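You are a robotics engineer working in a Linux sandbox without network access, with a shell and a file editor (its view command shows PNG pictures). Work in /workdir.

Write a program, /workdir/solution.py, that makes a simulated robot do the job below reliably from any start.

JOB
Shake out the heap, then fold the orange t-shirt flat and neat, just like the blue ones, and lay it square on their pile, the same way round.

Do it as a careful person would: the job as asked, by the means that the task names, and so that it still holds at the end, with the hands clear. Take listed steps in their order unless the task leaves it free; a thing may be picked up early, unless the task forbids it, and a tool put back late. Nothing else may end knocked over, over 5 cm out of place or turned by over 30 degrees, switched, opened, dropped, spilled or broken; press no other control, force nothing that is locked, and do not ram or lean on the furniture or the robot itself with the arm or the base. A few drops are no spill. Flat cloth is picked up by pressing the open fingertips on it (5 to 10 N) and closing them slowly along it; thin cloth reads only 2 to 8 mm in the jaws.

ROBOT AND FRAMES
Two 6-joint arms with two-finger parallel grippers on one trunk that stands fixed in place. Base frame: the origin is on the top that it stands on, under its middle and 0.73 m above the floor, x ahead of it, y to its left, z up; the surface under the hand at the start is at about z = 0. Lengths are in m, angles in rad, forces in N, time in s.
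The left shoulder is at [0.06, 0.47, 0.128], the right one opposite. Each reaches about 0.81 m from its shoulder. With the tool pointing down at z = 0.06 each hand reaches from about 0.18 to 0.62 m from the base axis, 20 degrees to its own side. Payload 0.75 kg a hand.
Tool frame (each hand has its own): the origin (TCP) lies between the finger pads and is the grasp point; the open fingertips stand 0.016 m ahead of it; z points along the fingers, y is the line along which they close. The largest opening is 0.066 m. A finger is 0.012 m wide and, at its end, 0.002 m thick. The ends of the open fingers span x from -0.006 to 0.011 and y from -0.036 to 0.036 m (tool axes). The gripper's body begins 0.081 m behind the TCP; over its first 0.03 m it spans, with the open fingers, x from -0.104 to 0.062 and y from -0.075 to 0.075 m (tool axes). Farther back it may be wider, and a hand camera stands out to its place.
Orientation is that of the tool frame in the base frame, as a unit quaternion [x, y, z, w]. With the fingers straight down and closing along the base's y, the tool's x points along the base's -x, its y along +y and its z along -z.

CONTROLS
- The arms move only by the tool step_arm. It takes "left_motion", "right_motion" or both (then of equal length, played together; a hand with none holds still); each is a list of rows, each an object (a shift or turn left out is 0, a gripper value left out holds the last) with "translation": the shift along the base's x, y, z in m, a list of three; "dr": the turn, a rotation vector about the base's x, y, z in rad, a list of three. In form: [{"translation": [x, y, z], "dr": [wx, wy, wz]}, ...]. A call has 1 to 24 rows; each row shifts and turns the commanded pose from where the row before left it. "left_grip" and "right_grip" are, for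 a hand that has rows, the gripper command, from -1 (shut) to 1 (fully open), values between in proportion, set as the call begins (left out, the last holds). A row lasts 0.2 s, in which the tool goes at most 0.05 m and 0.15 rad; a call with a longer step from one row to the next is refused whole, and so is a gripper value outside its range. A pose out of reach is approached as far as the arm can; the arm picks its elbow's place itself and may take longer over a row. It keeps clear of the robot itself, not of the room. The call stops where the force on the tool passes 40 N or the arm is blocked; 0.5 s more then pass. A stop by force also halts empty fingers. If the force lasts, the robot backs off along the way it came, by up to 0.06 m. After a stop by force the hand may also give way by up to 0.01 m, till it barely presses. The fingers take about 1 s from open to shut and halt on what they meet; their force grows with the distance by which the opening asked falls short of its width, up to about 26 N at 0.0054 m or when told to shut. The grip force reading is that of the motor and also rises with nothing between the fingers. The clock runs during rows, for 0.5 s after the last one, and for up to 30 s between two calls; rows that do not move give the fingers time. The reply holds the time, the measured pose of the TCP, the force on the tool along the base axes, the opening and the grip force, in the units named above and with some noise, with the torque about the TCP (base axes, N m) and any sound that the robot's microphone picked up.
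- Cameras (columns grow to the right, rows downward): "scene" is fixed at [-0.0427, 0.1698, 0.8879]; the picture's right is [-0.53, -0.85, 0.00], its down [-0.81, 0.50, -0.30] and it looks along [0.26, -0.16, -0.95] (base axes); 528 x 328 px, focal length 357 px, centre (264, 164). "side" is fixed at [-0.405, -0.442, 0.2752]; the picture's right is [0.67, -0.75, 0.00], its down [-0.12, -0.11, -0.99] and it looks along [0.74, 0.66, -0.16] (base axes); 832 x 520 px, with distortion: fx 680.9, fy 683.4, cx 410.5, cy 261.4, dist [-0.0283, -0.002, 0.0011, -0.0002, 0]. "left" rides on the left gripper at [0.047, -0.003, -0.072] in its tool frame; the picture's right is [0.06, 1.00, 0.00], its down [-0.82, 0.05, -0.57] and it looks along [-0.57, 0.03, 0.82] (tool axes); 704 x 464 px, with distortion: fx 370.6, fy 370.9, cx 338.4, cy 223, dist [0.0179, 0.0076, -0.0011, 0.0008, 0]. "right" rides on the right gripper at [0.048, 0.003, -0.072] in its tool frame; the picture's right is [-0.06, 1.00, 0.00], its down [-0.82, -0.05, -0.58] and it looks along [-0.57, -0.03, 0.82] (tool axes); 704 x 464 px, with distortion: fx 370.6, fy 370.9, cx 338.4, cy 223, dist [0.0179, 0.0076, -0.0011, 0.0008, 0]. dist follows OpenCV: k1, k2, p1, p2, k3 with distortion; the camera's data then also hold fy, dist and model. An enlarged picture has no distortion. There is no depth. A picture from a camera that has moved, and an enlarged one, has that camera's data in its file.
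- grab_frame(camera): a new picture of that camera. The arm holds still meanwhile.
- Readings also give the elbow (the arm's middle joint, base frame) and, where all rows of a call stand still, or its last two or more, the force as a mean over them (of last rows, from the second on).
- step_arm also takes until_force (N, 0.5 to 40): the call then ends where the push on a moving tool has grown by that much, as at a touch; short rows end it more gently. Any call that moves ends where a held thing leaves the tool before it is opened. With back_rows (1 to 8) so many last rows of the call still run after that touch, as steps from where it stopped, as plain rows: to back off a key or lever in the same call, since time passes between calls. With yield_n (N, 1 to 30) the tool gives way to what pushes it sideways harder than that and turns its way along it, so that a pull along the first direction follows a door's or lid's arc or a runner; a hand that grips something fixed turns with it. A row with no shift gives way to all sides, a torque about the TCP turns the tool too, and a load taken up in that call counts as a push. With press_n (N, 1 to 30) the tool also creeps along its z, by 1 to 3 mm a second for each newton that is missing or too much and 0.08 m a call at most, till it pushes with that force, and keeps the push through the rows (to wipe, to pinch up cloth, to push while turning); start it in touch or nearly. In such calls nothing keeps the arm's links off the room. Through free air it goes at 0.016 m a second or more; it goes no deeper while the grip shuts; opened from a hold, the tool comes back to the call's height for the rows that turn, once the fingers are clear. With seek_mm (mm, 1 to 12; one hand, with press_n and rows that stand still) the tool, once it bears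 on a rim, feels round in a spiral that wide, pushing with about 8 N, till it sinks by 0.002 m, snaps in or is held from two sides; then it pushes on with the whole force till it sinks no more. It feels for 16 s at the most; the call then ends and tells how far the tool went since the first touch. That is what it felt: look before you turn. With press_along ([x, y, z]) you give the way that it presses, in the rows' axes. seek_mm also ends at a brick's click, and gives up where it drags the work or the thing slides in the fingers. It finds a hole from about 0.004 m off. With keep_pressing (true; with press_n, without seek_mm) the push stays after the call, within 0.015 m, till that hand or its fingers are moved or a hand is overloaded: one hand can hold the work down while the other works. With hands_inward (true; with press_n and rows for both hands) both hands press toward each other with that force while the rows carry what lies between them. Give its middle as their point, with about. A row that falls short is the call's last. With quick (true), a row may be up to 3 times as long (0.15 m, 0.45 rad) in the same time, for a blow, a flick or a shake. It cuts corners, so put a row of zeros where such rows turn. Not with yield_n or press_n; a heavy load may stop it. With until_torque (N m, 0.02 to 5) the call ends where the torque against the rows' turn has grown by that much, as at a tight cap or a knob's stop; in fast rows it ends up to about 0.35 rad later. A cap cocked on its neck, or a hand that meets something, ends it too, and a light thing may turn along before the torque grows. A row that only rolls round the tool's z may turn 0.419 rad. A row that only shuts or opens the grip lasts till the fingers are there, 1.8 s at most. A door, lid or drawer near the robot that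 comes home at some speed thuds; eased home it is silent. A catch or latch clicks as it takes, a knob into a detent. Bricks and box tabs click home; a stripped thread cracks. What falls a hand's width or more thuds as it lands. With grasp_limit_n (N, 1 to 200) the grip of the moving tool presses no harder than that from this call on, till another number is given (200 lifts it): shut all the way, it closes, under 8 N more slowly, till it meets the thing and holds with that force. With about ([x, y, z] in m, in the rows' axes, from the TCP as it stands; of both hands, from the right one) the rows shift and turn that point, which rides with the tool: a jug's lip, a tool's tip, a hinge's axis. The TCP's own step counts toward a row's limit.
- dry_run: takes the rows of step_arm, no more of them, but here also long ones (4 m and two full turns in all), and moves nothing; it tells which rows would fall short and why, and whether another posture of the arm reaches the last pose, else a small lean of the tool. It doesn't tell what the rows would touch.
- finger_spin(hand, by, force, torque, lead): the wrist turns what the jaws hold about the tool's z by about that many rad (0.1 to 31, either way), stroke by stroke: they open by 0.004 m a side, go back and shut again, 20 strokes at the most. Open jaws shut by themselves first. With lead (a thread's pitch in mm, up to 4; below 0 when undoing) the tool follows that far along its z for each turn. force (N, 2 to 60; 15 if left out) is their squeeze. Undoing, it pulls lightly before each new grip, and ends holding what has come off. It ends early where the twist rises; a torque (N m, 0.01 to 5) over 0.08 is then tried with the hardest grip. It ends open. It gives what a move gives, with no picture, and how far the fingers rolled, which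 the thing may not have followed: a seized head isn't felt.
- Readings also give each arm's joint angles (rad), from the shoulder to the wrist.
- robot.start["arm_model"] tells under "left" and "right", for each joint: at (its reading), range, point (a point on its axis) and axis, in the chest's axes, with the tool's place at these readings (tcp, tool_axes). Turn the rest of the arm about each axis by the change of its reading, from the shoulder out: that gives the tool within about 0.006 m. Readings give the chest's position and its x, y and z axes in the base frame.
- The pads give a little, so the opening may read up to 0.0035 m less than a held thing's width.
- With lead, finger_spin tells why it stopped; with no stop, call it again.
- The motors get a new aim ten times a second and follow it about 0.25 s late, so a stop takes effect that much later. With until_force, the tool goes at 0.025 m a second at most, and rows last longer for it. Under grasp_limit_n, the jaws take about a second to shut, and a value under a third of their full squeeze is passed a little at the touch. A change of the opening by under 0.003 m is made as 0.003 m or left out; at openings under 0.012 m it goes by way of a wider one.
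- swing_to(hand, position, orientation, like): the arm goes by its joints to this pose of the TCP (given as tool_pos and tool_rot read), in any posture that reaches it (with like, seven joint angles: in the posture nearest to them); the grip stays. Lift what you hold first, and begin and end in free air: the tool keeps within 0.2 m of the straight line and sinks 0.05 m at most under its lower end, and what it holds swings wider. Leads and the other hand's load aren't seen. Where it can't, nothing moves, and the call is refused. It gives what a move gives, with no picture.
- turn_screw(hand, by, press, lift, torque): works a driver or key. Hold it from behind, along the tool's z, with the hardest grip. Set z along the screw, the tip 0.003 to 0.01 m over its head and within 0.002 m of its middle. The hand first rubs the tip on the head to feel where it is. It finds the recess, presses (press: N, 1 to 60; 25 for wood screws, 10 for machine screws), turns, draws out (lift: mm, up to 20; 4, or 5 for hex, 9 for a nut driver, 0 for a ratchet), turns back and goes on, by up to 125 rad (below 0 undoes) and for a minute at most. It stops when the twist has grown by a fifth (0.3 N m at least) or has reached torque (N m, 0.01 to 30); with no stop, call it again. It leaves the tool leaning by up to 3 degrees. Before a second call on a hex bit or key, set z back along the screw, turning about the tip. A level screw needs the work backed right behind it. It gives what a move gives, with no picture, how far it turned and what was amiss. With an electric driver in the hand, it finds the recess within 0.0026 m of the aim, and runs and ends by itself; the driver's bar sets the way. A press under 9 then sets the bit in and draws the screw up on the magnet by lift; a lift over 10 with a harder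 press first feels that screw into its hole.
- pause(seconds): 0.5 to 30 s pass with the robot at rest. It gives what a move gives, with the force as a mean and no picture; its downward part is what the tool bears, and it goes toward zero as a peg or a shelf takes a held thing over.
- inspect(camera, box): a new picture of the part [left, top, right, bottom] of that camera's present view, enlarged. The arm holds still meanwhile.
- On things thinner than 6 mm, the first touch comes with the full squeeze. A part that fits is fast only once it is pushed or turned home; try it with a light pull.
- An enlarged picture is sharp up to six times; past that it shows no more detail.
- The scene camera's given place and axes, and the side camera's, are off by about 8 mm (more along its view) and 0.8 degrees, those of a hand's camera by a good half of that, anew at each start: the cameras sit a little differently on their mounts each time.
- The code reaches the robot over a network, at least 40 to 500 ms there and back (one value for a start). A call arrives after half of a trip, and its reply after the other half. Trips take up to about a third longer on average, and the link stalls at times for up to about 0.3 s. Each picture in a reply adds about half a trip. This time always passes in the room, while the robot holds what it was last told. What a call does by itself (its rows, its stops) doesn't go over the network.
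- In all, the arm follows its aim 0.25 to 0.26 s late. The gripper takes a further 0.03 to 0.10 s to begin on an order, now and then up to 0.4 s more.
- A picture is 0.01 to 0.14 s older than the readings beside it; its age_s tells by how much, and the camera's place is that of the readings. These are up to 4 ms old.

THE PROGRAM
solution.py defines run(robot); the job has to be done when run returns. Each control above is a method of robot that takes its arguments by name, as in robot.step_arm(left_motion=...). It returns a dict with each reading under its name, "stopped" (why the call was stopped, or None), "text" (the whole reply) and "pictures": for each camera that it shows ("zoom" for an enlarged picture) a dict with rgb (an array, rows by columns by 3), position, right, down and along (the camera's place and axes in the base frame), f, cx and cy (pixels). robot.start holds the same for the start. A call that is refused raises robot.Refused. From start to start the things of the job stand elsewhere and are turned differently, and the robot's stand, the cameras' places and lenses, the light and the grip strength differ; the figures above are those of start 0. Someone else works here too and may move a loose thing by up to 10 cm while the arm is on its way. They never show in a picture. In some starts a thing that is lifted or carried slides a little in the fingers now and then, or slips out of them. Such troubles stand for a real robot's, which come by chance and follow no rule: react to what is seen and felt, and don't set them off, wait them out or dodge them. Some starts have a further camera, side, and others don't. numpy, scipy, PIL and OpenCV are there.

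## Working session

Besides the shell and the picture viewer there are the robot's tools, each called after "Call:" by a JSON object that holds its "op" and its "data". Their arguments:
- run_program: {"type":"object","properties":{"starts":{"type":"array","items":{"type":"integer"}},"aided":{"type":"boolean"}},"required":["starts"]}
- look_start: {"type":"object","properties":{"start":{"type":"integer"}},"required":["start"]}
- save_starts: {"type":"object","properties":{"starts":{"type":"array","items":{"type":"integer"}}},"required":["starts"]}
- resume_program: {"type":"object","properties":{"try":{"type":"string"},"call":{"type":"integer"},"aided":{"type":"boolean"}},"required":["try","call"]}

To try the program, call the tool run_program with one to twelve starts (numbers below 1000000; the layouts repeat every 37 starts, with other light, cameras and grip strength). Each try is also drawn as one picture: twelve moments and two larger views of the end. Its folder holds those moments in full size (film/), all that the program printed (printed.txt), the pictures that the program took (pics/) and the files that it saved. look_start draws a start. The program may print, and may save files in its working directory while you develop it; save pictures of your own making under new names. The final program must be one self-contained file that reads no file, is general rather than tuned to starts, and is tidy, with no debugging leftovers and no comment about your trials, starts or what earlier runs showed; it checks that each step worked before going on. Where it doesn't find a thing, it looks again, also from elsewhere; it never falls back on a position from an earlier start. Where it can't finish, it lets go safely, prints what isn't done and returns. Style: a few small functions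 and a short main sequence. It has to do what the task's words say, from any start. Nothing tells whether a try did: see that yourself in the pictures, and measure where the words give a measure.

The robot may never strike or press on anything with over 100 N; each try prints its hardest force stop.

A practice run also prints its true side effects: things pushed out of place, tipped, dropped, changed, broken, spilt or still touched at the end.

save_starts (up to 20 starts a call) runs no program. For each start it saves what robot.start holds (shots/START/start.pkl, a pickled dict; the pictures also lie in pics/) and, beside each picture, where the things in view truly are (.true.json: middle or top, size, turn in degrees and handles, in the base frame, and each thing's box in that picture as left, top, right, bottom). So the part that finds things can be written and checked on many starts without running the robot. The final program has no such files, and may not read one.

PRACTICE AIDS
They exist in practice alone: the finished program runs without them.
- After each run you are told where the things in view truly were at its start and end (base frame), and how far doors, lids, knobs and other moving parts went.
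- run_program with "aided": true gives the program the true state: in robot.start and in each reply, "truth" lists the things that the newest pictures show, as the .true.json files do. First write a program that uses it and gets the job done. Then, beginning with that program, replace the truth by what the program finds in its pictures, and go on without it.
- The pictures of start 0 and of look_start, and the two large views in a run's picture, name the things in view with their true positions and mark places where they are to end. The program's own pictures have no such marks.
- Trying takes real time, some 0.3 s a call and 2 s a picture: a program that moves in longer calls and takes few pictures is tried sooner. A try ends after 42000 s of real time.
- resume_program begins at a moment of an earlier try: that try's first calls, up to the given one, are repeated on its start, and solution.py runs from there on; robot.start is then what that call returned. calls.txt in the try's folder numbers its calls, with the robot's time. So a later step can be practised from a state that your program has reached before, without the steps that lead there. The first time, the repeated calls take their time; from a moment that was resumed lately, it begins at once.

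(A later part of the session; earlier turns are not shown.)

```bash
cd /workdir; wc -l dev/job.py; sed -n 1,420p dev/job.py
```

```text
1190 dev/job.py
"""Shake out the orange t-shirt, fold it like the blue ones and lay it on their pile."""
from collections import namedtuple
from contextlib import suppress
from functools import partial
from itertools import product

import cv2
import numpy as np
from numpy.linalg import norm
from scipy import ndimage, stats
from scipy.spatial.transform import Rotation

HANDS = ("left", "right")
OTHER = {"left": "right", "right": "left"}
SIDE = {"left": 1.0, "right": -1.0}
SHOULDER = {h: np.array([0.06, 0.47 * SIDE[h], 0.128]) for h in HANDS}
LIMB, HAND_LENGTH, TIP, FULL_GAP = 0.303, 0.216, 0.016, 0.066
FARTHEST, WRIST_REACH, WRIST_BEND, WRIST_ROLL = 0.803, 0.58, (0.18, 2.0), 2.8
PAST_POLE = 0.075  # the least x of a hand that reaches across, for its forearm to clear the camera's pole

# Pictures are resampled onto this map of the table.
CELL = 0.002
GRID = np.stack(np.meshgrid(np.arange(0.9, -0.2, -CELL), np.arange(0.6, -0.5, -CELL), indexing="ij"), -1)

# The flat shirt, as (across, toward the hem) from its middle.
HALF_WIDTH, PILE_TOP, RUN_UP = 0.102, 0.053, 0.34
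HALF = np.array([(0.03, -0.222), (0.058, -0.236), (0.16, -0.191), (0.268, -0.128), (0.215, -0.031),
                 (0.173, -0.041), (0.173, 0.236)])
OUTLINE = np.vstack([HALF, HALF[::-1] * (-1, 1)])
BY_SLEEVE = np.array([(0.16, 0.22), (0.246, -0.122)])  # holds on a hem corner and that side's sleeve
BY_SHOULDER = np.array([(0.16, 0.22), (0.165, -0.175)])
SKEW = {"left": 0.65, "right": -0.12}  # of the hands that lay the folded shirt down
STEEP, LEVEL = 0.57, 0.17  # their fingers' dip on the table and above it
PILE_SIZE = np.array([0.208, 0.228])
FOLDED = np.array([(0.06, -0.109), (0.1, -0.094), (0.101, 0.05), (0.095, 0.115)])


class Setback(Exception):
    """A step did not work out."""


def note(*a): pass


def require(condition, complaint):
    if not condition:
        raise Setback(complaint)


# ---------------------------------------------------------------- geometry

def at(xy, z):
    return np.array([xy[0], xy[1], z])


def direction(v):
    return np.arctan2(v[1], v[0])


def heading(angle):
    return np.stack([np.cos(angle), np.sin(angle)], -1)


def turned(points, angle):
    return points[..., :1] * heading(angle) + points[..., 1:] * heading(angle + np.pi / 2)


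def reach(hand, xy):
    return norm(xy - SHOULDER[hand][:2], axis=-1)


def along(polygon, step):
    return np.vstack([np.linspace(p, q, 1 + int(norm(q - p) / step), endpoint=False)
                      for p, q in zip(polygon, np.roll(polygon, -1, 0))])


class Site(namedtuple("Site", "middle angle hem_hand")):
    """A shirt lying crosswise before the robot, its hem toward one hand."""

    def point(self, away, toward_hem):
        return self.middle + turned(np.array([away, toward_hem * SIDE[self.hem_hand]]), self.angle)

    def local(self, xy):
        return turned(xy - self.middle, -self.angle) * (1, SIDE[self.hem_hand])

    def distance(self):
        return np.sum(self.middle * heading(self.angle), -1)

    def yaw(self, hand):
        return self.angle - SIDE[hand] * np.pi / 2

    def hands(self):
        return self.hem_hand, OTHER[self.hem_hand]


# ---------------------------------------------------------------- pictures

def cells(points):
    return np.rint((GRID[0, 0] - points) / CELL).astype(np.int32)


def sample(field, points):
    i = np.clip(cells(points), 0, np.array(field.shape) - 1)
    return field[i[..., 0], i[..., 1]]


def filled(polygon):
    return cv2.fillPoly(np.zeros(GRID.shape[:2], np.uint8), [cells(polygon)[:, ::-1].copy()], 1) > 0


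def depth_in(mask):
    """Distance from the mask's edge, positive inside."""
    inside, outside = (cv2.distanceTransform(m.astype(np.uint8), cv2.DIST_L2, 5).clip(0.5, 999) for m in (mask, ~mask))
    return (inside - outside) * CELL


def grown(mask, by):
    return depth_in(mask) > -by


def area(mask):
    return mask.sum() * CELL ** 2


def largest(mask):
    """The mask's largest patch, without holes and without narrow strips such as the table's wooden edge."""
    labels, _ = ndimage.label(ndimage.binary_opening(mask, iterations=2) & grown(grown(mask, -0.011), 0.018))
    return ndimage.binary_fill_holes(labels == 1 + np.argmax(np.bincount(labels.ravel(), minlength=2)[1:]))


def further_in(mask, xy, by):
    points = GRID[mask]
    distances = norm(points - xy, axis=1)
    return xy + by * heading(direction(points[distances < distances.min() + 0.05].mean(0) - xy))


def project(pic, points):
    d = points - pic["position"]
    depth = np.maximum(d @ pic["along"], 1e-3)
    x, y = d @ pic["right"] / depth, d @ pic["down"] / depth
    k1, k2 = pic.get("dist", (0, 0))[:2]
    r = np.minimum(x * x + y * y, 4)
    k = 1 + r * (k1 + r * k2)
    return np.stack([pic["cx"] + pic["f"] * x * k, pic["cy"] + pic.get("fy", pic["f"]) * y * k], -1)


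def top_view(pic, z=0.005, part=True):
    """The picture (or a part of it) as a map of the plane at height z; black where it shows nothing."""
    uv = project(pic, np.dstack([GRID, np.full(GRID.shape[:2], z)])).astype(np.float32) - 0.5
    return cv2.remap(np.maximum(pic["rgb"], 1) * part, uv[..., 0], uv[..., 1], cv2.INTER_LINEAR)


def channels(view):
    return cv2.GaussianBlur(view.astype(np.float32), (0, 0), 0.7).transpose(2, 0, 1)


def orange(view):
    r, g, b = channels(view)
    return (r > 0.98 * g) & (r > np.where(r > 245, 1.5, 1.7) * b) & (r > 35)


def blue(view):
    r, g, b = channels(view)
    return (b > 1.45 * r) & (b > 1.17 * g) & (b > 20)


def chest_print(view, cloth):
    r, g, b = channels(view)
    return (g > 0.72 * r) & (g > 1.2 * np.median(g[cloth])) & (r > 0.85 * np.median(r[cloth])) & grown(cloth, -0.01)


def shows_print(view, cloth):
    return area(chest_print(view, cloth)) > 4e-4


def wrinkles(view, plain):
    """How much the shading varies over these plain parts of the cloth."""
    fine, coarse = (ndimage.gaussian_filter(np.log(channels(view)[1] + 1) * plain, s) / ndimage.gaussian_filter(plain + 1e-6, s) for s in (1.2, 6))
    return np.std((fine - coarse)[plain])


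def free_table(view, cloth):
    """The plain surface that the cloth lies on."""
    log = np.log(view.astype(np.float32) + 12)
    slope = np.max([ndimage.gaussian_gradient_magnitude(log[..., c], 1.5) for c in range(3)], 0)
    plain = ((slope < 0.03) | grown(cloth, 0.022)) & view.any(2)
    labels, _ = ndimage.label(ndimage.binary_opening(plain, iterations=4))
    return grown(grown(labels == np.bincount(labels[cloth]).argmax(), 0.012), -0.006)


# ---------------------------------------------------------------- the shirt's outline
# A fit is (x, y, turn, fold normal, fold distance, stretch): the flat shirt, folded over along at most one line.

MAP_MIDDLE = GRID.mean((0, 1))
PATTERN = depth_in(filled(OUTLINE + MAP_MIDDLE))
RIM = along(OUTLINE, 0.03)


def past_fold(fit, q):
    normal = heading(fit[..., 3:4])
    return q[..., :1] * normal[..., :1] + q[..., 1:] * normal[..., 1:] - fit[..., None, 4:5], normal


def stretch(fit):
    return 1 + np.clip(fit[..., None, 5:], 0, 0.04) * (0, 1)


def placed(fit, q):
    q = q * stretch(fit)
    d, normal = past_fold(fit, q)
    return turned(q - 2 * np.maximum(d, 0) * normal, fit[..., 2:3]) + fit[..., None, :2]


def fit_depth(fit, points):
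    q = turned(points - fit[..., None, :2], -fit[..., 2:3])
    d, normal = past_fold(fit, q)
    layers = (sample(PATTERN, layer / stretch(fit) + MAP_MIDDLE) for layer in (q, q - 2 * d * normal))
    return np.minimum(-d[..., 0], np.maximum(*layers))


def search(cost, seeds, spread, breadth=300, rounds=50):
    """Minimise cost by shrinking random steps from the best of the seeds."""
    rng, costs = np.random.default_rng(0), cost(seeds)
    for keep, scale in zip(np.geomspace(breadth, 6, rounds).astype(int), np.geomspace(1, 0.05, rounds)):
        seeds, costs = seeds[np.argsort(costs)[:keep]], np.sort(costs)[:keep]
        trials = seeds + rng.normal(size=(max(3, breadth // keep), *seeds.shape)) * spread * scale
        trials, costs = np.vstack([seeds[None], trials]), np.vstack([costs, cost(trials)])
        seeds, costs = trials[costs.argmin(0), np.arange(len(seeds))], costs.min(0)
    return seeds[costs.argmin()], costs.min()


def misfit(*distances):
    return sum(np.log1p((d / 0.008) ** 2).mean(-1) for d in distances)


def edge_points(mask, hidden):
    """Points picked at random from the visible part of the mask's edge."""
    return np.random.default_rng(0).permutation(GRID[mask & ~ndimage.binary_erosion(mask) & ~grown(hidden & ~mask, 0.006)])[:200]


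def fit_shirt(cloth, hidden, site=None, fold=1.0):
    """The best fit to the cloth's silhouette; given a site, that of a shirt lying about there, its near side folded at fold."""
    edge, outside = edge_points(cloth, hidden)[:130], np.maximum(-depth_in(cloth | hidden), 0)
    require(len(edge) > 50, "too little of the shirt's edge is in view")

    def cost(fit):
        return misfit(fit_depth(fit, edge), sample(outside, placed(fit, RIM)))
    if site:
        guesses = (np.array([[*site.middle, site.angle + flip + turn, np.pi - flip, fold, 0.015] for turn in np.linspace(-0.4, 0.4, 61)]) for flip in (0, np.pi))
        fits = [search(cost, seeds, [0.02, 0.02, 0.08, 0.06, 0.012, 0.01], 60) for seeds in guesses]
        return min(fits, key=lambda f: f[1] + 0.3 * (site_of(f[0]).hem_hand != site.hem_hand))
    seeds = np.random.default_rng(0).uniform([-0.04, -0.04, 0, 0, 0, 0], [0.04, 0.04, 2 * np.pi, 2 * np.pi, 0.55, 0], (12000, 6))
    seeds[:, 4] **= 2
    seeds[:, :2] += GRID[cloth].mean(0) - placed(seeds, 0.75 * RIM).mean(1)
    return search(cost, seeds, [0.02, 0.02, 0.15, 0.2, 0.025, 0], 700)


def flaw(cloth, hidden, fit, cost):
    """How far the cloth is from lying as flat as the fit (1 is good enough), and whether more so at the hem."""
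    missing = np.maximum(-sample(depth_in(cloth | hidden), placed(fit, RIM)), 0)
    allowed = np.where(RIM[:, 1] > 0, 0.024, 0.014)
    return max(cost / 0.5, (missing / allowed)[abs(RIM[:, 0]) < 0.13].max()), missing @ np.sign(RIM[:, 1] - 0.03) > 0


def site_of(fit):
    return Site(fit[:2], np.arctan(np.tan(fit[2])), "left" if np.cos(fit[2]) > 0 else "right")


# ---------------------------------------------------------------- the table

def aligned(pic, edge, guess):
    """The turn of the camera, close to the guess, that brings the cloth's edge in its picture onto these points."""
    view, place = top_view(pic, part=pic["clear"]), pic["position"]
    rays = np.c_[edge, np.full(len(edge), 0.005)] - place
    depth = depth_in(orange(view))

    def shown(turn):
        d = rays - np.cross(turn[..., None, :], rays)
        return place[:2] + d[..., :2] * rays[:, 2:] / d[..., 2:]
    rays = rays[sample(depth_in(view.any(2)), shown(guess)) > 0.03]
    if len(rays) < 15:
        return guess
    seeds = guess + np.random.default_rng(0).normal(0, 0.04, (1500, 3))
    return search(lambda turn: misfit(sample(depth, shown(turn))) + 30 * np.sum((turn - guess) ** 2, -1), seeds, 0.015, 60, 25)[0]


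def blended(view, extra):
    """The view, with what it misses taken from the extra one."""
    valid = grown(extra.any(2), -0.006)
    both = valid & view.any(2)
    weight = np.where(valid, np.clip(depth_in(view.any(2)) / 0.03, 0, 1), 1)[..., None]
    return weight * view + (1 - weight) * extra * np.median(view[both] / np.maximum(extra[both], 1), 0)


class Table:
    """A map of the table from the scene camera, filled in from a hand's camera where that shows too little."""

    def __init__(self, arms):
        self.arms, self.turns, self.clutter = arms, {h: np.zeros(3) for h in HANDS}, GRID[..., 0] < -0.03
        heap, view = self.look(whole=True)
        self.clutter = grown(orange(view) & ~grown(heap, 0.016), 0.004)
        self.seen = depth_in(view.any(2))
        self.free = free_table(view, heap)
        self.room = np.min([depth_in(self.free | (self.seen < 0.012)), norm(GRID, axis=2) - 0.05,
                            *(reach(h, GRID) - 0.11 for h in HANDS)], 0)
        self.shaking_site = self.best_site(self.lacks_to_shake, "left")
        self.lane = np.clip(self.shaking_site.middle[0] - 0.02, 0.17, 0.21)  # the x along which the shirt is drawn out
        self.sites = {h: self.best_site(self.lacks_to_fold, h) for h in HANDS}

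    def look(self, whole=False):
        """The cloth's mask and the map."""
        view = top_view(self.arms.robot.grab_frame(camera="scene")["pictures"]["scene"])
        cloth, unseen = largest(orange(view) & ~self.clutter), ~view.any(2)
        wanted = grown(cloth, 0.01) | (whole or area(cloth) < 0.003) & (norm(GRID - (0.22, 0), axis=2) < 0.22)
        for hand in HANDS:
            if area(wanted & unseen & (SIDE[hand] * GRID[..., 1] > 0)) > 0.0004 and not self.arms.holds(hand):
                view = blended(view, self.from_above(hand, edge_points(cloth, unseen)))
                cloth, unseen = largest(orange(view) & ~self.clutter), ~view.any(2)
        require(area(cloth) > 0.003, "the orange shirt is not in view")
        return cloth, view

    def from_above(self, hand, edge):
        arms, side = self.arms, SIDE[hand]
        with suppress(Setback):
            arms.go({hand: [arms.pose(hand, (0.34, 0.31 * side) - arms.offset[hand], 0.5, -3.1 * side, (0.68, -0.3 * side))]}, FULL_GAP, 0.1)
        pic = arms.picture(hand)
        arms.go({hand: [arms.parked(hand)]}, step=0.1)
        self.turns[hand] = aligned(pic, edge, self.turns[hand])
        note("turn", hand, self.turns[hand].round(3))
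        pic.update({axis: Rotation.from_rotvec(self.turns[hand]).apply(pic[axis]) for axis in ("right", "down", "along")})
        return top_view(pic, part=pic["clear"])

    def hidden(self, cloth, view):
        """Where the map tells nothing of the cloth: off the free table, out of view or under an arm."""
        return grown(~self.free | (view.max(2) < 0.6 * np.median(view[self.free & ~cloth & view.any(2)])), 0.006)

    def best_site(self, lacks, hem_hand):
        def cost(p):
            return np.sum(np.maximum(list(lacks(Site(p[..., :2], p[..., 2], hem_hand))), 0) ** 2, 0) + 1e-3 * p[..., 2] ** 2
        seeds = np.random.default_rng(0).uniform([0.1, -0.2, -0.8], [0.4, 0.2, 0.8], (2000, 3))
        p, c = search(cost, seeds, [0.01, 0.01, 0.05], 40, 20)
        note("site", hem_hand, p.round(3), round(c * 1000, 1))
        return Site(p[:2], p[2], hem_hand)

    def cramped(self, site, outline, ends):
        """By how much a shirt laid at the site lacks room or view, and the hands that lay it lack room or reach."""
        for q in outline:
            yield from (0.3 * (0.03 - sample(field, site.point(*q))) for field in (self.room, self.seen))
        for hand, (a, b) in ends:
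            end = site.point(a, b)
            yield from (4 * (0.2 - reach(hand, end)), 4 * (0.15 - norm(end, axis=-1)), 0.4 * (0.05 - end[..., 0]),
                        0.5 * (reach(hand, site.point(RUN_UP, b)) - 0.66))

    def lacks_to_shake(self, site):
        yield from self.cramped(site, along(np.array([(-0.13, -0.27), (0.19, -0.1), (0.19, 0.1), (-0.13, 0.27)]), 0.06),
                                [("left", (-0.11, 0.24)), ("right", (-0.11, -0.24))])
        yield from (9 * (0.18 - site.distance()), 0.2 * (site.distance() - 0.22))
        for hand in HANDS:
            sleeve = site.point(0.18, -0.03 * SIDE[hand])
            yield from (2 * (0.04 - sample(self.room, sleeve)), 2 * (reach(hand, sleeve) - 0.66))

    def lacks_to_fold(self, site):
        yield from self.cramped(site, RIM[RIM[:, 0] > -0.18][::2], zip(site.hands(), (0.02, 0) + BY_SLEEVE * (-1, 1)))
        yield from self.cramped(site, [], [(OTHER[site.hem_hand], (0.02, 0) + BY_SHOULDER[1] * (-1, 1))])
        yield from (0.02 - sample(self.room, site.point(a, b)) for a in (-0.11, 0.11) for b in np.linspace(-0.23, 0.23, 14))
        for hand, q in zip(site.hands(), BY_SLEEVE):
            yield from (4 * (0.035 - sample(self.room, site.point(*q))), reach(hand, site.point(*q)) - 0.56)
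        yield from (3 * (reach(site.hem_hand, site.point(0.1, -0.18)) - 0.69),
                    3 * (reach(OTHER[site.hem_hand], site.point(0.08, 0.22)) - 0.72), 9 * (0.2 - site.distance()))

    def hold_near(self, cloth, hand, xy, depth=0.013):
        """The spot just inside the cloth's edge that the hand can pinch nearest to xy, and how far off it is."""
        points = GRID[cloth]
        misses = norm(points - xy, axis=1) + 2 * abs(depth_in(cloth)[cloth] - depth) + ~self.can_pinch(hand, points)
        return points[misses.argmin()], misses.min()

    def can_pinch(self, hand, xy):
        own = xy + self.arms.offset[hand]
        clear = (norm(own, axis=-1) > 0.115) & ((SIDE[hand] * own[..., 1] > 0) | (own[..., 0] > PAST_POLE + 0.01))
        return clear & (sample(self.room, xy) > 0.022) & (abs(reach(hand, own) - 0.445) < 0.275)


# ---------------------------------------------------------------- the arms
# A pose is (x, y, z, yaw, tilt x, tilt y): the fingertips' place, the heading across which they close,
# and the way and angle by which the fingers lean from straight down.

def tilted(tilt):
    return Rotation.from_rotvec(tilt @ np.array([(0, -1, 0), (1, 0, 0)]))


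def fingers(tilt):
    return tilted(tilt).apply([0, 0, -1])


def moved(pose, by):
    return pose + np.pad(by, (0, 6 - len(by)))


def within_reach(arm, yaw, tilt):
    """The yaw and tilt nearest to those asked with which the fingertips get to arm from the shoulder."""
    leans, outward = np.linspace(-1, 2, 301), heading(direction(arm))
    sideways = tilt - np.dot(tilt, outward) * outward
    tilts = tilt - np.clip((norm(arm) - 0.72) / 0.05, 0, 1) * sideways + leans[:, None] * outward
    wrists = arm - HAND_LENGTH * fingers(tilts)
    span = norm(wrists, axis=1)
    slopes = np.arccos(wrists[:, 2] / span) + np.arccos(np.minimum(span / (2 * LIMB), 1))
    bends = np.pi - np.sum(tilts * heading(direction(wrists.T)), 1) - slopes
    i = np.argmin(np.maximum(span - WRIST_REACH, 0) + abs(bends - np.clip(bends, *WRIST_BEND)) + 0.055 * abs(leans))
    _, elbow_axis, forearm = Rotation.from_euler("ZY", [direction(wrists[i]), slopes[i]]).as_matrix().T
    wrist_axis = tilted(-tilts[i]).apply(np.cross(forearm, fingers(tilts[i])) + 0.1 * elbow_axis)
    unrolled = direction([wrist_axis[1], -wrist_axis[0]])
    return unrolled if yaw is None else np.clip(yaw, unrolled - WRIST_ROLL, unrolled + WRIST_ROLL), *tilts[i]


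def reachable(hand, pose):
    return np.array([*pose[:3], *within_reach(pose[:3] - SHOULDER[hand], pose[3], pose[4:])])


def steps_between(start, end, count):
    """The TCP's shifts and turns along the way from one pose to another."""
```

```bash
cd /workdir; sed -n 420,830p dev/job.py
```

```text
    """The TCP's shifts and turns along the way from one pose to another."""
    poses = np.linspace(start, end, count + 1)
    turns = tilted(poses[:, 4:]) * Rotation.from_rotvec(poses[:, 3:4] * (0, 0, 1))
    return np.diff(poses[:, :3] - TIP * fingers(poses[:, 4:]), axis=0), (turns[1:] * turns[:-1].inv()).as_rotvec()


class Arms:
    """Both arms, moved by the places of their fingertips."""

    def __init__(self, robot):
        self.robot, self.now = robot, robot.start
        self.aim = {h: self.measured(h) for h in HANDS}
        self.offset = {h: np.zeros(2) for h in HANDS}  # from the scene camera's map to each hand's own

    def measured(self, hand):
        turn, joints = Rotation.from_quat(self.now[hand + "_tool_rot"]), self.now[hand + "_joint angles"]
        ahead = turn.apply([0, 0, 1])
        tilt = np.arctan2(norm(ahead[:2]), -ahead[2]) * heading(direction(ahead))
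        yaw = np.unwrap([SIDE[hand] * (joints[-1] - joints[0]), direction((tilted(-tilt) * turn).apply([-1, 0, 0]))])[1]
        return np.array([*self.now[hand + "_tool_pos"] + TIP * ahead, yaw, *tilt])

    def tip(self, hand):
        return self.measured(hand)[:3] - at(self.offset[hand], 0)

    def holds(self, hand, least=0.0004):
        return least < self.now[hand + "_finger_gap"] < 0.025

    def pose(self, hand, xy, z, yaw=None, tilt=(0, 0)):
        tip = at(xy + self.offset[hand], z)
        if SIDE[hand] * tip[1] < 0:
            tip[0] = max(tip[0], PAST_POLE)
        return np.array([*tip, *within_reach(tip - SHOULDER[hand], yaw, tilt)])

    def withdrawn(self, hand, by):
        return moved(self.aim[hand], -by * fingers(self.aim[hand][4:]))

    def shifted(self, hand, by):
        return reachable(hand, moved(self.aim[hand], by))

    def parked(self, hand):
        return self.pose(hand, (0.29, 0.42 * SIDE[hand]), 0.18)

    def call(self, rows, ends, gap, **options):
        grips = {} if gap is None else {h + "_grip": 2 * gap / FULL_GAP - 1 for h in rows}
        self.now = self.robot.step_arm(**{h + "_motion": r for h, r in rows.items()}, **grips, **options)
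        pressed = np.array(options.get("press_along", (0, 0, 0)))
        for h in ends:
            pose = self.measured(h)
            ends[h] = moved(ends[h], ((pose - ends[h])[:3] @ pressed + 0.006) * pressed)
            sag = 0.01 if rows[h][-1]["translation"][2] < -0.01 else 0.05  # friction holds a rising arm low
            lag = np.clip(ends[h] - pose, (-0.01, -0.01, -0.01, -0.1, -0.1, -0.1), (0.01, 0.01, sag, 0.1, 0.1, 0.1))
            self.aim[h] = pose if self.now["stopped"] else pose + lag
        require(not self.now["stopped"], self.now["stopped"])
        require(all(norm((ends[h] - self.aim[h])[:2]) < 0.03 for h in ends), "an arm fell short of its aim")

    def go(self, paths, gap=None, step=0.049, **options):
        """Lead each hand through its list of poses, the hands keeping time with each other."""
        rows, poses = {h: [] for h in paths}, {h: [self.aim[h]] for h in paths}
        for i in range(max(map(len, paths.values()))):
            legs = {h: (poses[h][-1], path[min(i, len(path) - 1)]) for h, path in paths.items()}
            longest = 8 * norm([steps_between(*leg, 8) for leg in legs.values()], axis=3).max((0, 2))
            count = 1 + int(max(longest / (step, max(0.145, 3 * step))))
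            for h, leg in legs.items():
                rows[h] += [{"translation": d.tolist(), "dr": w.tolist()} for d, w in zip(*steps_between(*leg, count))]
                poses[h] += list(np.linspace(*leg, count + 1)[1:])
        if step > 0.05:
            options["quick"] = True
        for i in range(0, max(map(len, rows.values())), 24):
            self.call({h: rows[h][i:i + 24] for h in paths}, {h: poses[h][:i + 25][-1] for h in paths}, gap, **options)

    def insist(self, paths, *how):
        """Go; where a stretched or hemmed-in arm cuts the move short, try its last legs again."""
        for rest in (0, -2):
            with suppress(Setback):
                return self.go({h: path[rest:] for h, path in paths.items()}, *how)
        self.go({h: [self.shifted(h, (0, 0, 0.03)), path[-1]] for h, path in paths.items()}, *how)

    def carry(self, paths, **options):
        self.go(paths, **options)
        require(all(map(self.holds, paths)), "the cloth slipped from the fingers")

    def settle(self, poses):
        """Make up for what the soft joints have left of the way to these poses."""
        with suppress(Setback):
            for _ in range(4):
                rest = {h: np.clip(pose - self.measured(h), -0.02, 0.02)[:3] for h, pose in poses.items()}
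                if np.abs(list(rest.values())).max() < 0.004 or any(norm(self.now[h + "_ft_force"]) > 30 for h in poses):
                    break
                self.go({h: 2 * [moved(self.aim[h], rest[h])] for h in poses})

    def apart(self):
        return (self.tip("left") - self.tip("right"))[:2]

    def tauten(self):
        """Draw the hands apart until the cloth between them is taut."""
        across = heading(direction(self.apart()))
        self.go({h: [moved(self.aim[h], 0.01 * SIDE[h] * across)] for h in HANDS})
        self.go({"left": 20 * [self.aim["left"]]}, press_n=5, press_along=at(across, 0).tolist())

    def let_go(self, hands=HANDS, gap=0.035, brush=None):
        """Open the fingers and draw them back, or on by the shift brush to wipe the held edge flat; then park."""
        paths = {}
        for h in hands:
            back = -fingers(self.aim[h][4:])
            clear = 0.04 * back if brush is None else at(brush, 0.012)
            paths[h] = [self.shifted(h, by) for by in (0.001 * back, 0.002 * back, clear / 2, clear, clear + 0.01 * back + (0, 0, 0.06))] + [self.parked(h)]
        self.insist(paths, gap, 0.09)

    def picture(self, hand):
        """The hand camera's picture, with a mask of the part that is clear of the fingers."""
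        pic = dict(self.robot.grab_frame(camera=hand)["pictures"][hand])
        u, v = project(pic, self.measured(hand)[:3])
        rows, columns = np.indices(pic["rgb"].shape[:2])[..., None]
        between = (5 * self.now[hand + "_finger_gap"] - 0.06) * pic["f"] + 0.3 * np.maximum(rows - v, 0)
        return {**pic, "clear": (rows < v - 0.11 * pic["f"]) | (abs(columns - u) < between)}

    def sight(self, hand, xy, cloth, colour=orange, z=0.005):
        """Match the hand camera's view of the cloth near xy with the map, and so correct that hand's offset."""
        pic = self.picture(hand)
        found = colour(top_view(pic, z))
        known = grown(top_view(pic, z, pic["clear"]).any(2), -0.003) & (norm(GRID - xy - self.offset[hand], axis=2) < 0.08)
        if found[known].sum() < 60:
            return
        steps = np.arange(-0.04, 0.041, CELL)
        shifts = np.stack(np.meshgrid(steps, steps), -1).reshape(-1, 2)
        wrong = (sample(cloth, GRID[known][::3] - self.offset[hand] - shifts[:, None]) != found[known][::3]).mean(1)
        best = np.argmin(wrong + 30 * np.sum(shifts ** 2, 1))
        slant = (xy + self.offset[hand] - pic["position"][:2]) / (pic["position"][2] - z)
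        doubt = np.clip(norm(slant) - 0.7, 0, 1) * (shifts[best] @ slant) / (slant @ slant)  # seen aslant, raised cloth seems farther off
        if wrong[best] < 0.2:
            self.offset[hand] = np.clip(self.offset[hand] + shifts[best] - doubt * slant, -0.05, 0.05)
        note("sight", hand, xy.round(3), self.offset[hand].round(3), round(wrong[best], 3))

    def over(self, hand, spot, z, back=0.0):
        xy, yaw, *tilt = spot
        pose = self.pose(hand, xy, z, yaw, *tilt)
        if reach(hand, xy + self.offset[hand]) > 0.59:  # only fingers that close across their lean both meet the table
            level = self.pose(hand, xy, z)[3]
            pose = self.pose(hand, xy, z, level + np.pi * np.fix((pose[3] - level) / 2.2), *tilt)
        return reachable(hand, moved(pose, -back * fingers(pose[4:])))

    def hover(self, spots, gap, z=0.0):
        self.go({h: [self.over(h, s, z + up, 0.05) for up in (0.07, 0.025)] for h, s in spots.items()}, gap, 0.07)

    def press(self, paths, gap=None, step=0.049, force=6):
        self.go(paths, gap, step, press_n=force, press_along=[0, 0, -1])

    def touch(self, spots, z=0.0):
        """Press the open fingertips on each hand's (place, yaw, tilt)."""
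        for slack in (0.0, 0.01):
            low = {h: z + slack + np.interp(reach(h, s[0]), (0.55, 0.72), (0.004, 0.022)) for h, s in spots.items()}
            with suppress(Setback):
                self.go({h: [self.over(h, s, low[h] + 0.03)] for h, s in spots.items()})
                return self.press({h: [self.over(h, s, low[h] + up) for up in [0.012] + 6 * [0]] for h, s in spots.items()})

    def pinch(self, spots, z=0.0):
        """Touch the spots and close the fingers; True if all hold cloth."""
        self.touch(spots, z)
        for _ in range(2):
            with suppress(Setback):
                self.press({h: [self.withdrawn(h, 0.0004 * i) for i in range(1, 6)] for h in spots}, 0)
                break
        return all(map(self.holds, spots))

    def creep(self, goals):
        """Slide the fingertips along the table to these places."""
        for move in (partial(self.press, force=3), self.go, self.go):
            with suppress(Setback):
                return move({h: [self.shifted(h, at(xy + self.offset[h] - self.aim[h][:2], 0.002))] for h, xy in goals.items()}, step=0.0035)

    def slip_out(self, hands, z, gap=0.027):
        """Open the hands at the height z and draw their lower fingers out from under the cloth; then park."""
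        with suppress(Setback):
            self.go({h: 2 * [self.shifted(h, (0, 0, z - self.aim[h][2]))] for h in hands})
        way = (0, 0.001), (0, 0.002), (0, 0.003), (0.075, 0.028)
        self.insist({h: [self.shifted(h, at(-by * heading(direction(self.aim[h][4:])), up)) for by, up in way] for h in hands}, gap, 0.02)
        self.let_go(hands, gap)

    def take(self, spots, cloth, gap=0.036, least=0.0004):
        """Pinch the cloth at each hand's spot, again where the jaws hold less than least."""
        for _ in range(3):
            self.hover(spots, gap)
            for h, (xy, *_) in spots.items():
                self.sight(h, xy, cloth)
            self.pinch(spots)
            spots = {h: (further_in(cloth, xy, 0.004), *rest) for h, (xy, *rest) in spots.items() if not self.holds(h, least)}
            if not spots:
                return True
            self.go({h: [self.withdrawn(h, by) for by in (0.005, 0.012)] for h in spots}, gap)
        return False


# ---------------------------------------------------------------- spreading

def far_tip(table, cloth, hand, origin):
    """A spot just inside that end of the cloth which is farthest from origin."""
    cloth = cloth & table.can_pinch(hand, GRID)
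    require(cloth.any(), "the shirt is out of reach")
    return further_in(cloth, GRID[cloth][norm(GRID[cloth] - origin, axis=1).argmax()], 0.016)


def trail(arms, table, hand, length):
    """Let the shirt hang from one hand and draw it out on the table toward that hand's side."""
    y = min(length - 0.33, 0.06)
    way = (-0.08, 0.3), (y, length + 0.03), (y - 0.05, length - 0.05), (-0.2, 0.15), (0.2 - length if length < 0.5 else -0.33, 0.13)
    arms.carry({hand: [arms.pose(hand, (table.lane + 0.04 * (y < -0.3), -y * SIDE[hand]), z) for y, z in way]}, step=0.07)


def take_far_tip(arms, table, hand, origin):
    for _ in range(3):
        cloth, _ = table.look()
        spot = far_tip(table, cloth, hand, origin)
        note("tip", spot)
        require(not arms.holds(OTHER[hand]) or norm(spot - arms.tip(OTHER[hand])[:2]) > 0.25, "the shirt hangs bunched up")
        if arms.take({hand: (spot, None)}, cloth, 0.04):
            return
        arms.let_go([hand])
    raise Setback("the end of the shirt could not be picked up")


def lean_back(xy):
    """A tilt that keeps the wrist out in front while the fingertips come close to the robot."""
    return np.clip((xy[0] - 0.1) / HAND_LENGTH, -0.45, 0), 0


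def shake_and_lay(arms, ends, far_end, angle):
    """Shake the shirt and draw it onto the table against the heading angle, from far_end to the hands' ends."""
    away = heading(angle)
    drops = {h: (far_end - ends[h]) @ away for h in HANDS}

    def hanging(h, ahead, above):
        return at(ends[h] + (drops[h] + ahead) * away, drops[h] + above)

    def lead(way, step):
        arms.carry({h: [arms.pose(h, p[:2], p[2], angle - SIDE[h] * np.pi / 2, lean_back(p)) for p in way(h)] for h in HANDS}, step=step)
    run_up = max(a for a in np.arange(-0.2, 0.11, 0.01) if a == -0.2 or all(norm(hanging(h, a, 0.04) - SHOULDER[h]) < 0.75 for h in HANDS))
    arms.carry({h: [arms.shifted(h, (-0.15 * max(arms.tip(h)[0] - 0.15, 0), 0, 0.1))] for h in HANDS})  # clear of the pile
    lead(lambda h: [hanging(h, run_up - 0.16, 0.06)], 0.07)
    lead(lambda h: [hanging(h, run_up - 0.09 - 0.08 * (i % 2), 0.09 - 0.05 * (i % 2)) for i in range(5)], 0.13)
    lead(lambda h: [hanging(h, run_up, 0.04), hanging(h, run_up, 0.02), at(ends[h] + 0.05 * away, 0.06), at(ends[h], 0.03)], 0.049)


def put_down(arms):
    middle = (arms.tip("left") + arms.tip("right")) / 2
    arms.go({h: [moved(arms.aim[h], at(0.05 * (middle - arms.tip(h)), -0.018))] for h in HANDS})
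    arms.let_go()


def loosen(arms, table):
    """Pick up the heap by its middle, be it on the table or on the pile, and draw it out. Returns the hand used."""
    spot = GRID.reshape(-1, 2)[np.argmax(depth_in(table.look()[0]))]
    on_table = sample(table.free, spot)
    if not on_table:
        camera = arms.robot.start["pictures"]["scene"]["position"]
        spot = spot + (camera[:2] - spot) * (PILE_TOP + 0.02) / camera[2]
    hand = "right" if on_table and reach("right", spot) < 0.7 else min(HANDS, key=lambda h: reach(h, spot))
    for z in (0.05, 0) if on_table else (0.062, 0.056):
        arms.hover({hand: (spot, None)}, 0.04, z)
        if arms.pinch({hand: (spot, None)}, z):
            break
    arms.carry({hand: [arms.shifted(hand, (0, 0, 0.22))]})
    trail(arms, table, hand, 0.38)
    arms.let_go([hand])
    return hand


def shake_out(arms, table):
    """Go hand over hand to two far ends of the shirt, shake it between them and lay it down."""
    site, (cloth, _) = table.shaking_site, table.look()
    origin = (table.lane, 0.4 * SIDE[loosen(arms, table)]) if area(cloth & table.free) < 0.05 else (-0.5, 0)
    take_far_tip(arms, table, "right", origin)
    trail(arms, table, "right", 0.53)
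    take_far_tip(arms, table, "left", (table.lane, -0.4))
    span = min(0.52, norm(arms.apart()) + 0.45 * arms.tip("right")[2])
    note("span", round(span, 3))
    shake_and_lay(arms, {h: site.point(-0.11, SIDE[h] * span / 2) for h in HANDS}, site.point(0.24, 0), site.angle)
    put_down(arms)


def open_side(table, cloth, fit, holds, hands):
    """How badly these holds on the flat shirt lie for the hands (1 is too bad), and the hands' spots."""
    d, normal = past_fold(fit, holds)
    doubled = np.sum(abs(d[:, 0]) * (sample(PATTERN, holds - 2 * d * normal + MAP_MIDDLE) > -0.01))
    buried = sum(abs(sample(depth_in(cloth), placed(fit, RIM[norm(RIM - q, axis=1) < 0.06]))).mean() for q in holds)
    spots, misses = zip(*(table.hold_near(cloth, h, p) for h, p in zip(hands, placed(fit, holds))))
    trouble = 5 * (doubled + buried + sum(misses)) + 1.5 * max(0, max(map(reach, hands, spots)) - 0.55)
    crowded = norm(spots[0] - spots[1]) < 0.26 or SIDE[hands[0]] * (spots[0] - spots[1])[1] < -0.15
    return trouble + crowded, {h: (p, direction(q - p)) for h, p, q in zip(hands, spots, spots[::-1])}


def take_side(arms, table, site):
    """Pinch one side of the shirt; of one laid at a site, the far side. Returns the hem's hand and the holds, or None.

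    Held by the shoulder it is laid flatter than by the sleeve."""
    for _ in range(2):
        cloth, view = table.look()
        if area(cloth) < 0.07:
            return None
        hidden = table.hidden(cloth, view) | (site.local(GRID)[..., 0] < -0.08 if site else False)
        (fit, cost), front_up, choices = fit_shirt(cloth, hidden, site), shows_print(view, cloth), []
        note("fit", fit.round(3).tolist(), round(cost, 2), "area", round(area(cloth), 3), "flaw", round(flaw(cloth, hidden, fit, cost)[0], 2), front_up)
        for side, hands, holds in product([SIDE[site_of(fit).hem_hand]] if site else (1, -1), (HANDS, HANDS[::-1]), (BY_SLEEVE, BY_SHOULDER)):
            trouble, spots = open_side(table, cloth, fit, holds * (side, 1), hands)
            lands_on_front = front_up == (side == SIDE[hands[0]])
            rolled_up = site and norm(spots["left"][0] - spots["right"][0]) < norm(holds[0] - holds[1]) - 0.06
            if trouble < 1 and not rolled_up:
                note("side", side, hands[0], holds is BY_SLEEVE, lands_on_front, round(trouble, 2))
                choices.append((trouble + 0.3 * (holds is BY_SLEEVE) - 0.12 * lands_on_front, spots, hands[0], holds))
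        if cost > (1.9 if site else 1.25) or not choices:
            return None
        _, spots, hem_hand, holds = min(choices, key=lambda choice: choice[0])
        if arms.take(spots, cloth):
            return hem_hand, holds
        arms.let_go()
    return None


def lay_sideways(arms, site, holds, pinched, slant):
    """Shake the shirt, its held side drawn taut from the length pinched, and lay it at the site.

    By slant, the hem's hand is held higher, so that the shoulders do not roll in."""
    ends = np.array([site.point(0.02 - a, b) for a, b in holds])
    full = norm(ends[0] - ends[1])
    note("hold", holds is BY_SLEEVE, round(pinched, 3))
    ends = ends.mean(0) + np.clip(full, pinched + 0.01, pinched + 0.028) / full * (ends - ends.mean(0))
    shake_and_lay(arms, dict(zip(site.hands(), ends)), site.point(0.265, -0.128), site.angle - slant * SIDE[site.hem_hand])


def lay_to_fold(arms, table, site, holds, tolerance):
    """Lay the shirt, held by one side, at the site. Returns where it lies, and whether flat on its front."""
    pinched, slant = norm(arms.apart()), 0.17 if holds is BY_SLEEVE else 0.03
    for _ in range(2):
        lay_sideways(arms, site, holds, pinched, slant)
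        cloth, view = table.look()
        hidden = table.hidden(cloth, view) | (site.local(GRID)[..., 0] < -0.1)
        fit, cost = fit_shirt(cloth, hidden, site)
        laid, (rumpled, at_hem) = site_of(fit), flaw(cloth, hidden, fit, cost)
        astray = max(norm(laid.local(arms.tip(h)[:2]) - (0.02 - a, b)) for h, (a, b) in zip(laid.hands(), holds))
        note("laid", fit.round(3).tolist(), round(cost, 2), "s", slant, "flaw", round(rumpled, 2), "astray", round(astray, 3), "print", shows_print(view, cloth), "apart", round(norm(arms.apart()), 3))
        foldable = astray < 0.075 and pinched > norm(holds[0] - holds[1]) - 0.015 - 0.02 * tolerance and not shows_print(view, cloth)
        if not foldable or not tolerance < rumpled < 2.5:
            break
        slant += -0.06 if at_hem else 0.08
    return laid, foldable and rumpled < tolerance


# ---------------------------------------------------------------- folding

def crease(table, site, sign):
    """The line (slope and distance from the middle) of the folded edge on one side of the shirt, or None."""
    cloth, view = table.look()
    a, b = site.local(edge_points(cloth, table.hidden(cloth, view))).T
    on = (abs(sign * a - 0.11) < 0.045) & (abs(b - 0.02) < 0.19)
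    return stats.theilslopes(sign * a[on], b[on], method="joint")[:2] if on.sum() > 6 and np.ptp(b[on]) > 0.08 else None


def fold_side(arms, table, site, holds, sign, line):
    """Turn the held side of the shirt (the far one if sign is 1) over, until it creases at the distance line from the middle."""
    def pose(hand, a, b, z, turn):
        xy = site.point(sign * a, b)
        return arms.pose(hand, xy, z, site.yaw(hand), sign * max(0.19 * turn, sign * lean_back(xy)[0]) * heading(site.angle))
    ends, paths = {}, {}
    for h, held, taken_up in zip(site.hands(), holds[:, 0], (0.014, 0.025 if holds is BY_SLEEVE else 0.014)):
        a, b = site.local(arms.tip(h)[:2])
        held = min(held, abs(a) + 0.04)
        ends[h] = np.array([2 * line - held + taken_up + 0.015 * (sign < 0), b])
        paths[h] = [pose(h, np.interp(np.cos(t), (-1, 1), (ends[h][0], abs(a))), b, 0.016 + 0.6 * (held - line) * np.sin(t), t)
                    for t in np.linspace(0, np.pi, 6)[1:]]
    arms.carry(paths, step=0.045)
    least = {h: end + (0.012, 0) for h, end in ends.items()}  # a narrower flap springs open
    for _ in range(3):
        found = crease(table, site, sign)
        excess = {h: np.clip(np.polyval(found, 0.8 * b) - line, (a - least[h][0]) / 1.6, 0.02) if found else 0.0 for h, (a, b) in ends.items()}
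        note("crease", sign, round(line, 3), found and np.round(found, 3), {h: round(x, 3) for h, x in excess.items()})
        if max(map(abs, excess.values())) < 0.004:
            break
        ends = {h: end - (1.6 * excess[h], 0) for h, end in ends.items()}
        arms.carry({h: [pose(h, *end, z, np.pi) for z in (0.03, 0.016, 0.016)] for h, end in ends.items()})
    arms.let_go(brush=-sign * 0.035 * heading(site.angle))


def fold_far_side(arms, table, site, tolerance):
    """Fold in the second side, unless the shirt shows itself rumpled. Returns where it then lies, or None."""
    for _ in range(3):
        cloth, view = table.look()
        hidden = table.hidden(cloth, view)
        fit, cost = fit_shirt(cloth, hidden, site, HALF_WIDTH)
        site, excess = site_of(fit), fit[4] - HALF_WIDTH
        trouble, spots = open_side(table, cloth, fit, BY_SLEEVE * (SIDE[site.hem_hand], 1), site.hands())
        note("fit", fit.round(3).tolist(), round(cost, 2), "area", round(area(cloth), 3), "flaw", round(flaw(cloth, hidden, fit, cost)[0], 2), "far", round(trouble, 2))
        if trouble > 1 or max(flaw(cloth, hidden, fit, cost)[0], abs(excess) / 0.012) > tolerance + 0.35:
            return None
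        if arms.take(spots, cloth):
            fold_side(arms, table, site, BY_SLEEVE, 1, HALF_WIDTH - 0.4 * excess)
            return site
        arms.let_go()
    return None


def spread_and_fold_sides(arms, table):
    """Shake the shirt and turn it over until it lies flat on its front, then fold in both sides."""
    site, turns = None, 0
    for tolerance in np.linspace(0.6, 1.5, 22):
        taken = turns < 5 and take_side(arms, table, site)
        if not taken:
            site, turns = None, 0
            shake_out(arms, table)
            continue
        (hem_hand, holds), turns = taken, turns + 1
        site, flat = lay_to_fold(arms, table, table.sites[hem_hand], holds, tolerance)
        if not flat:
```

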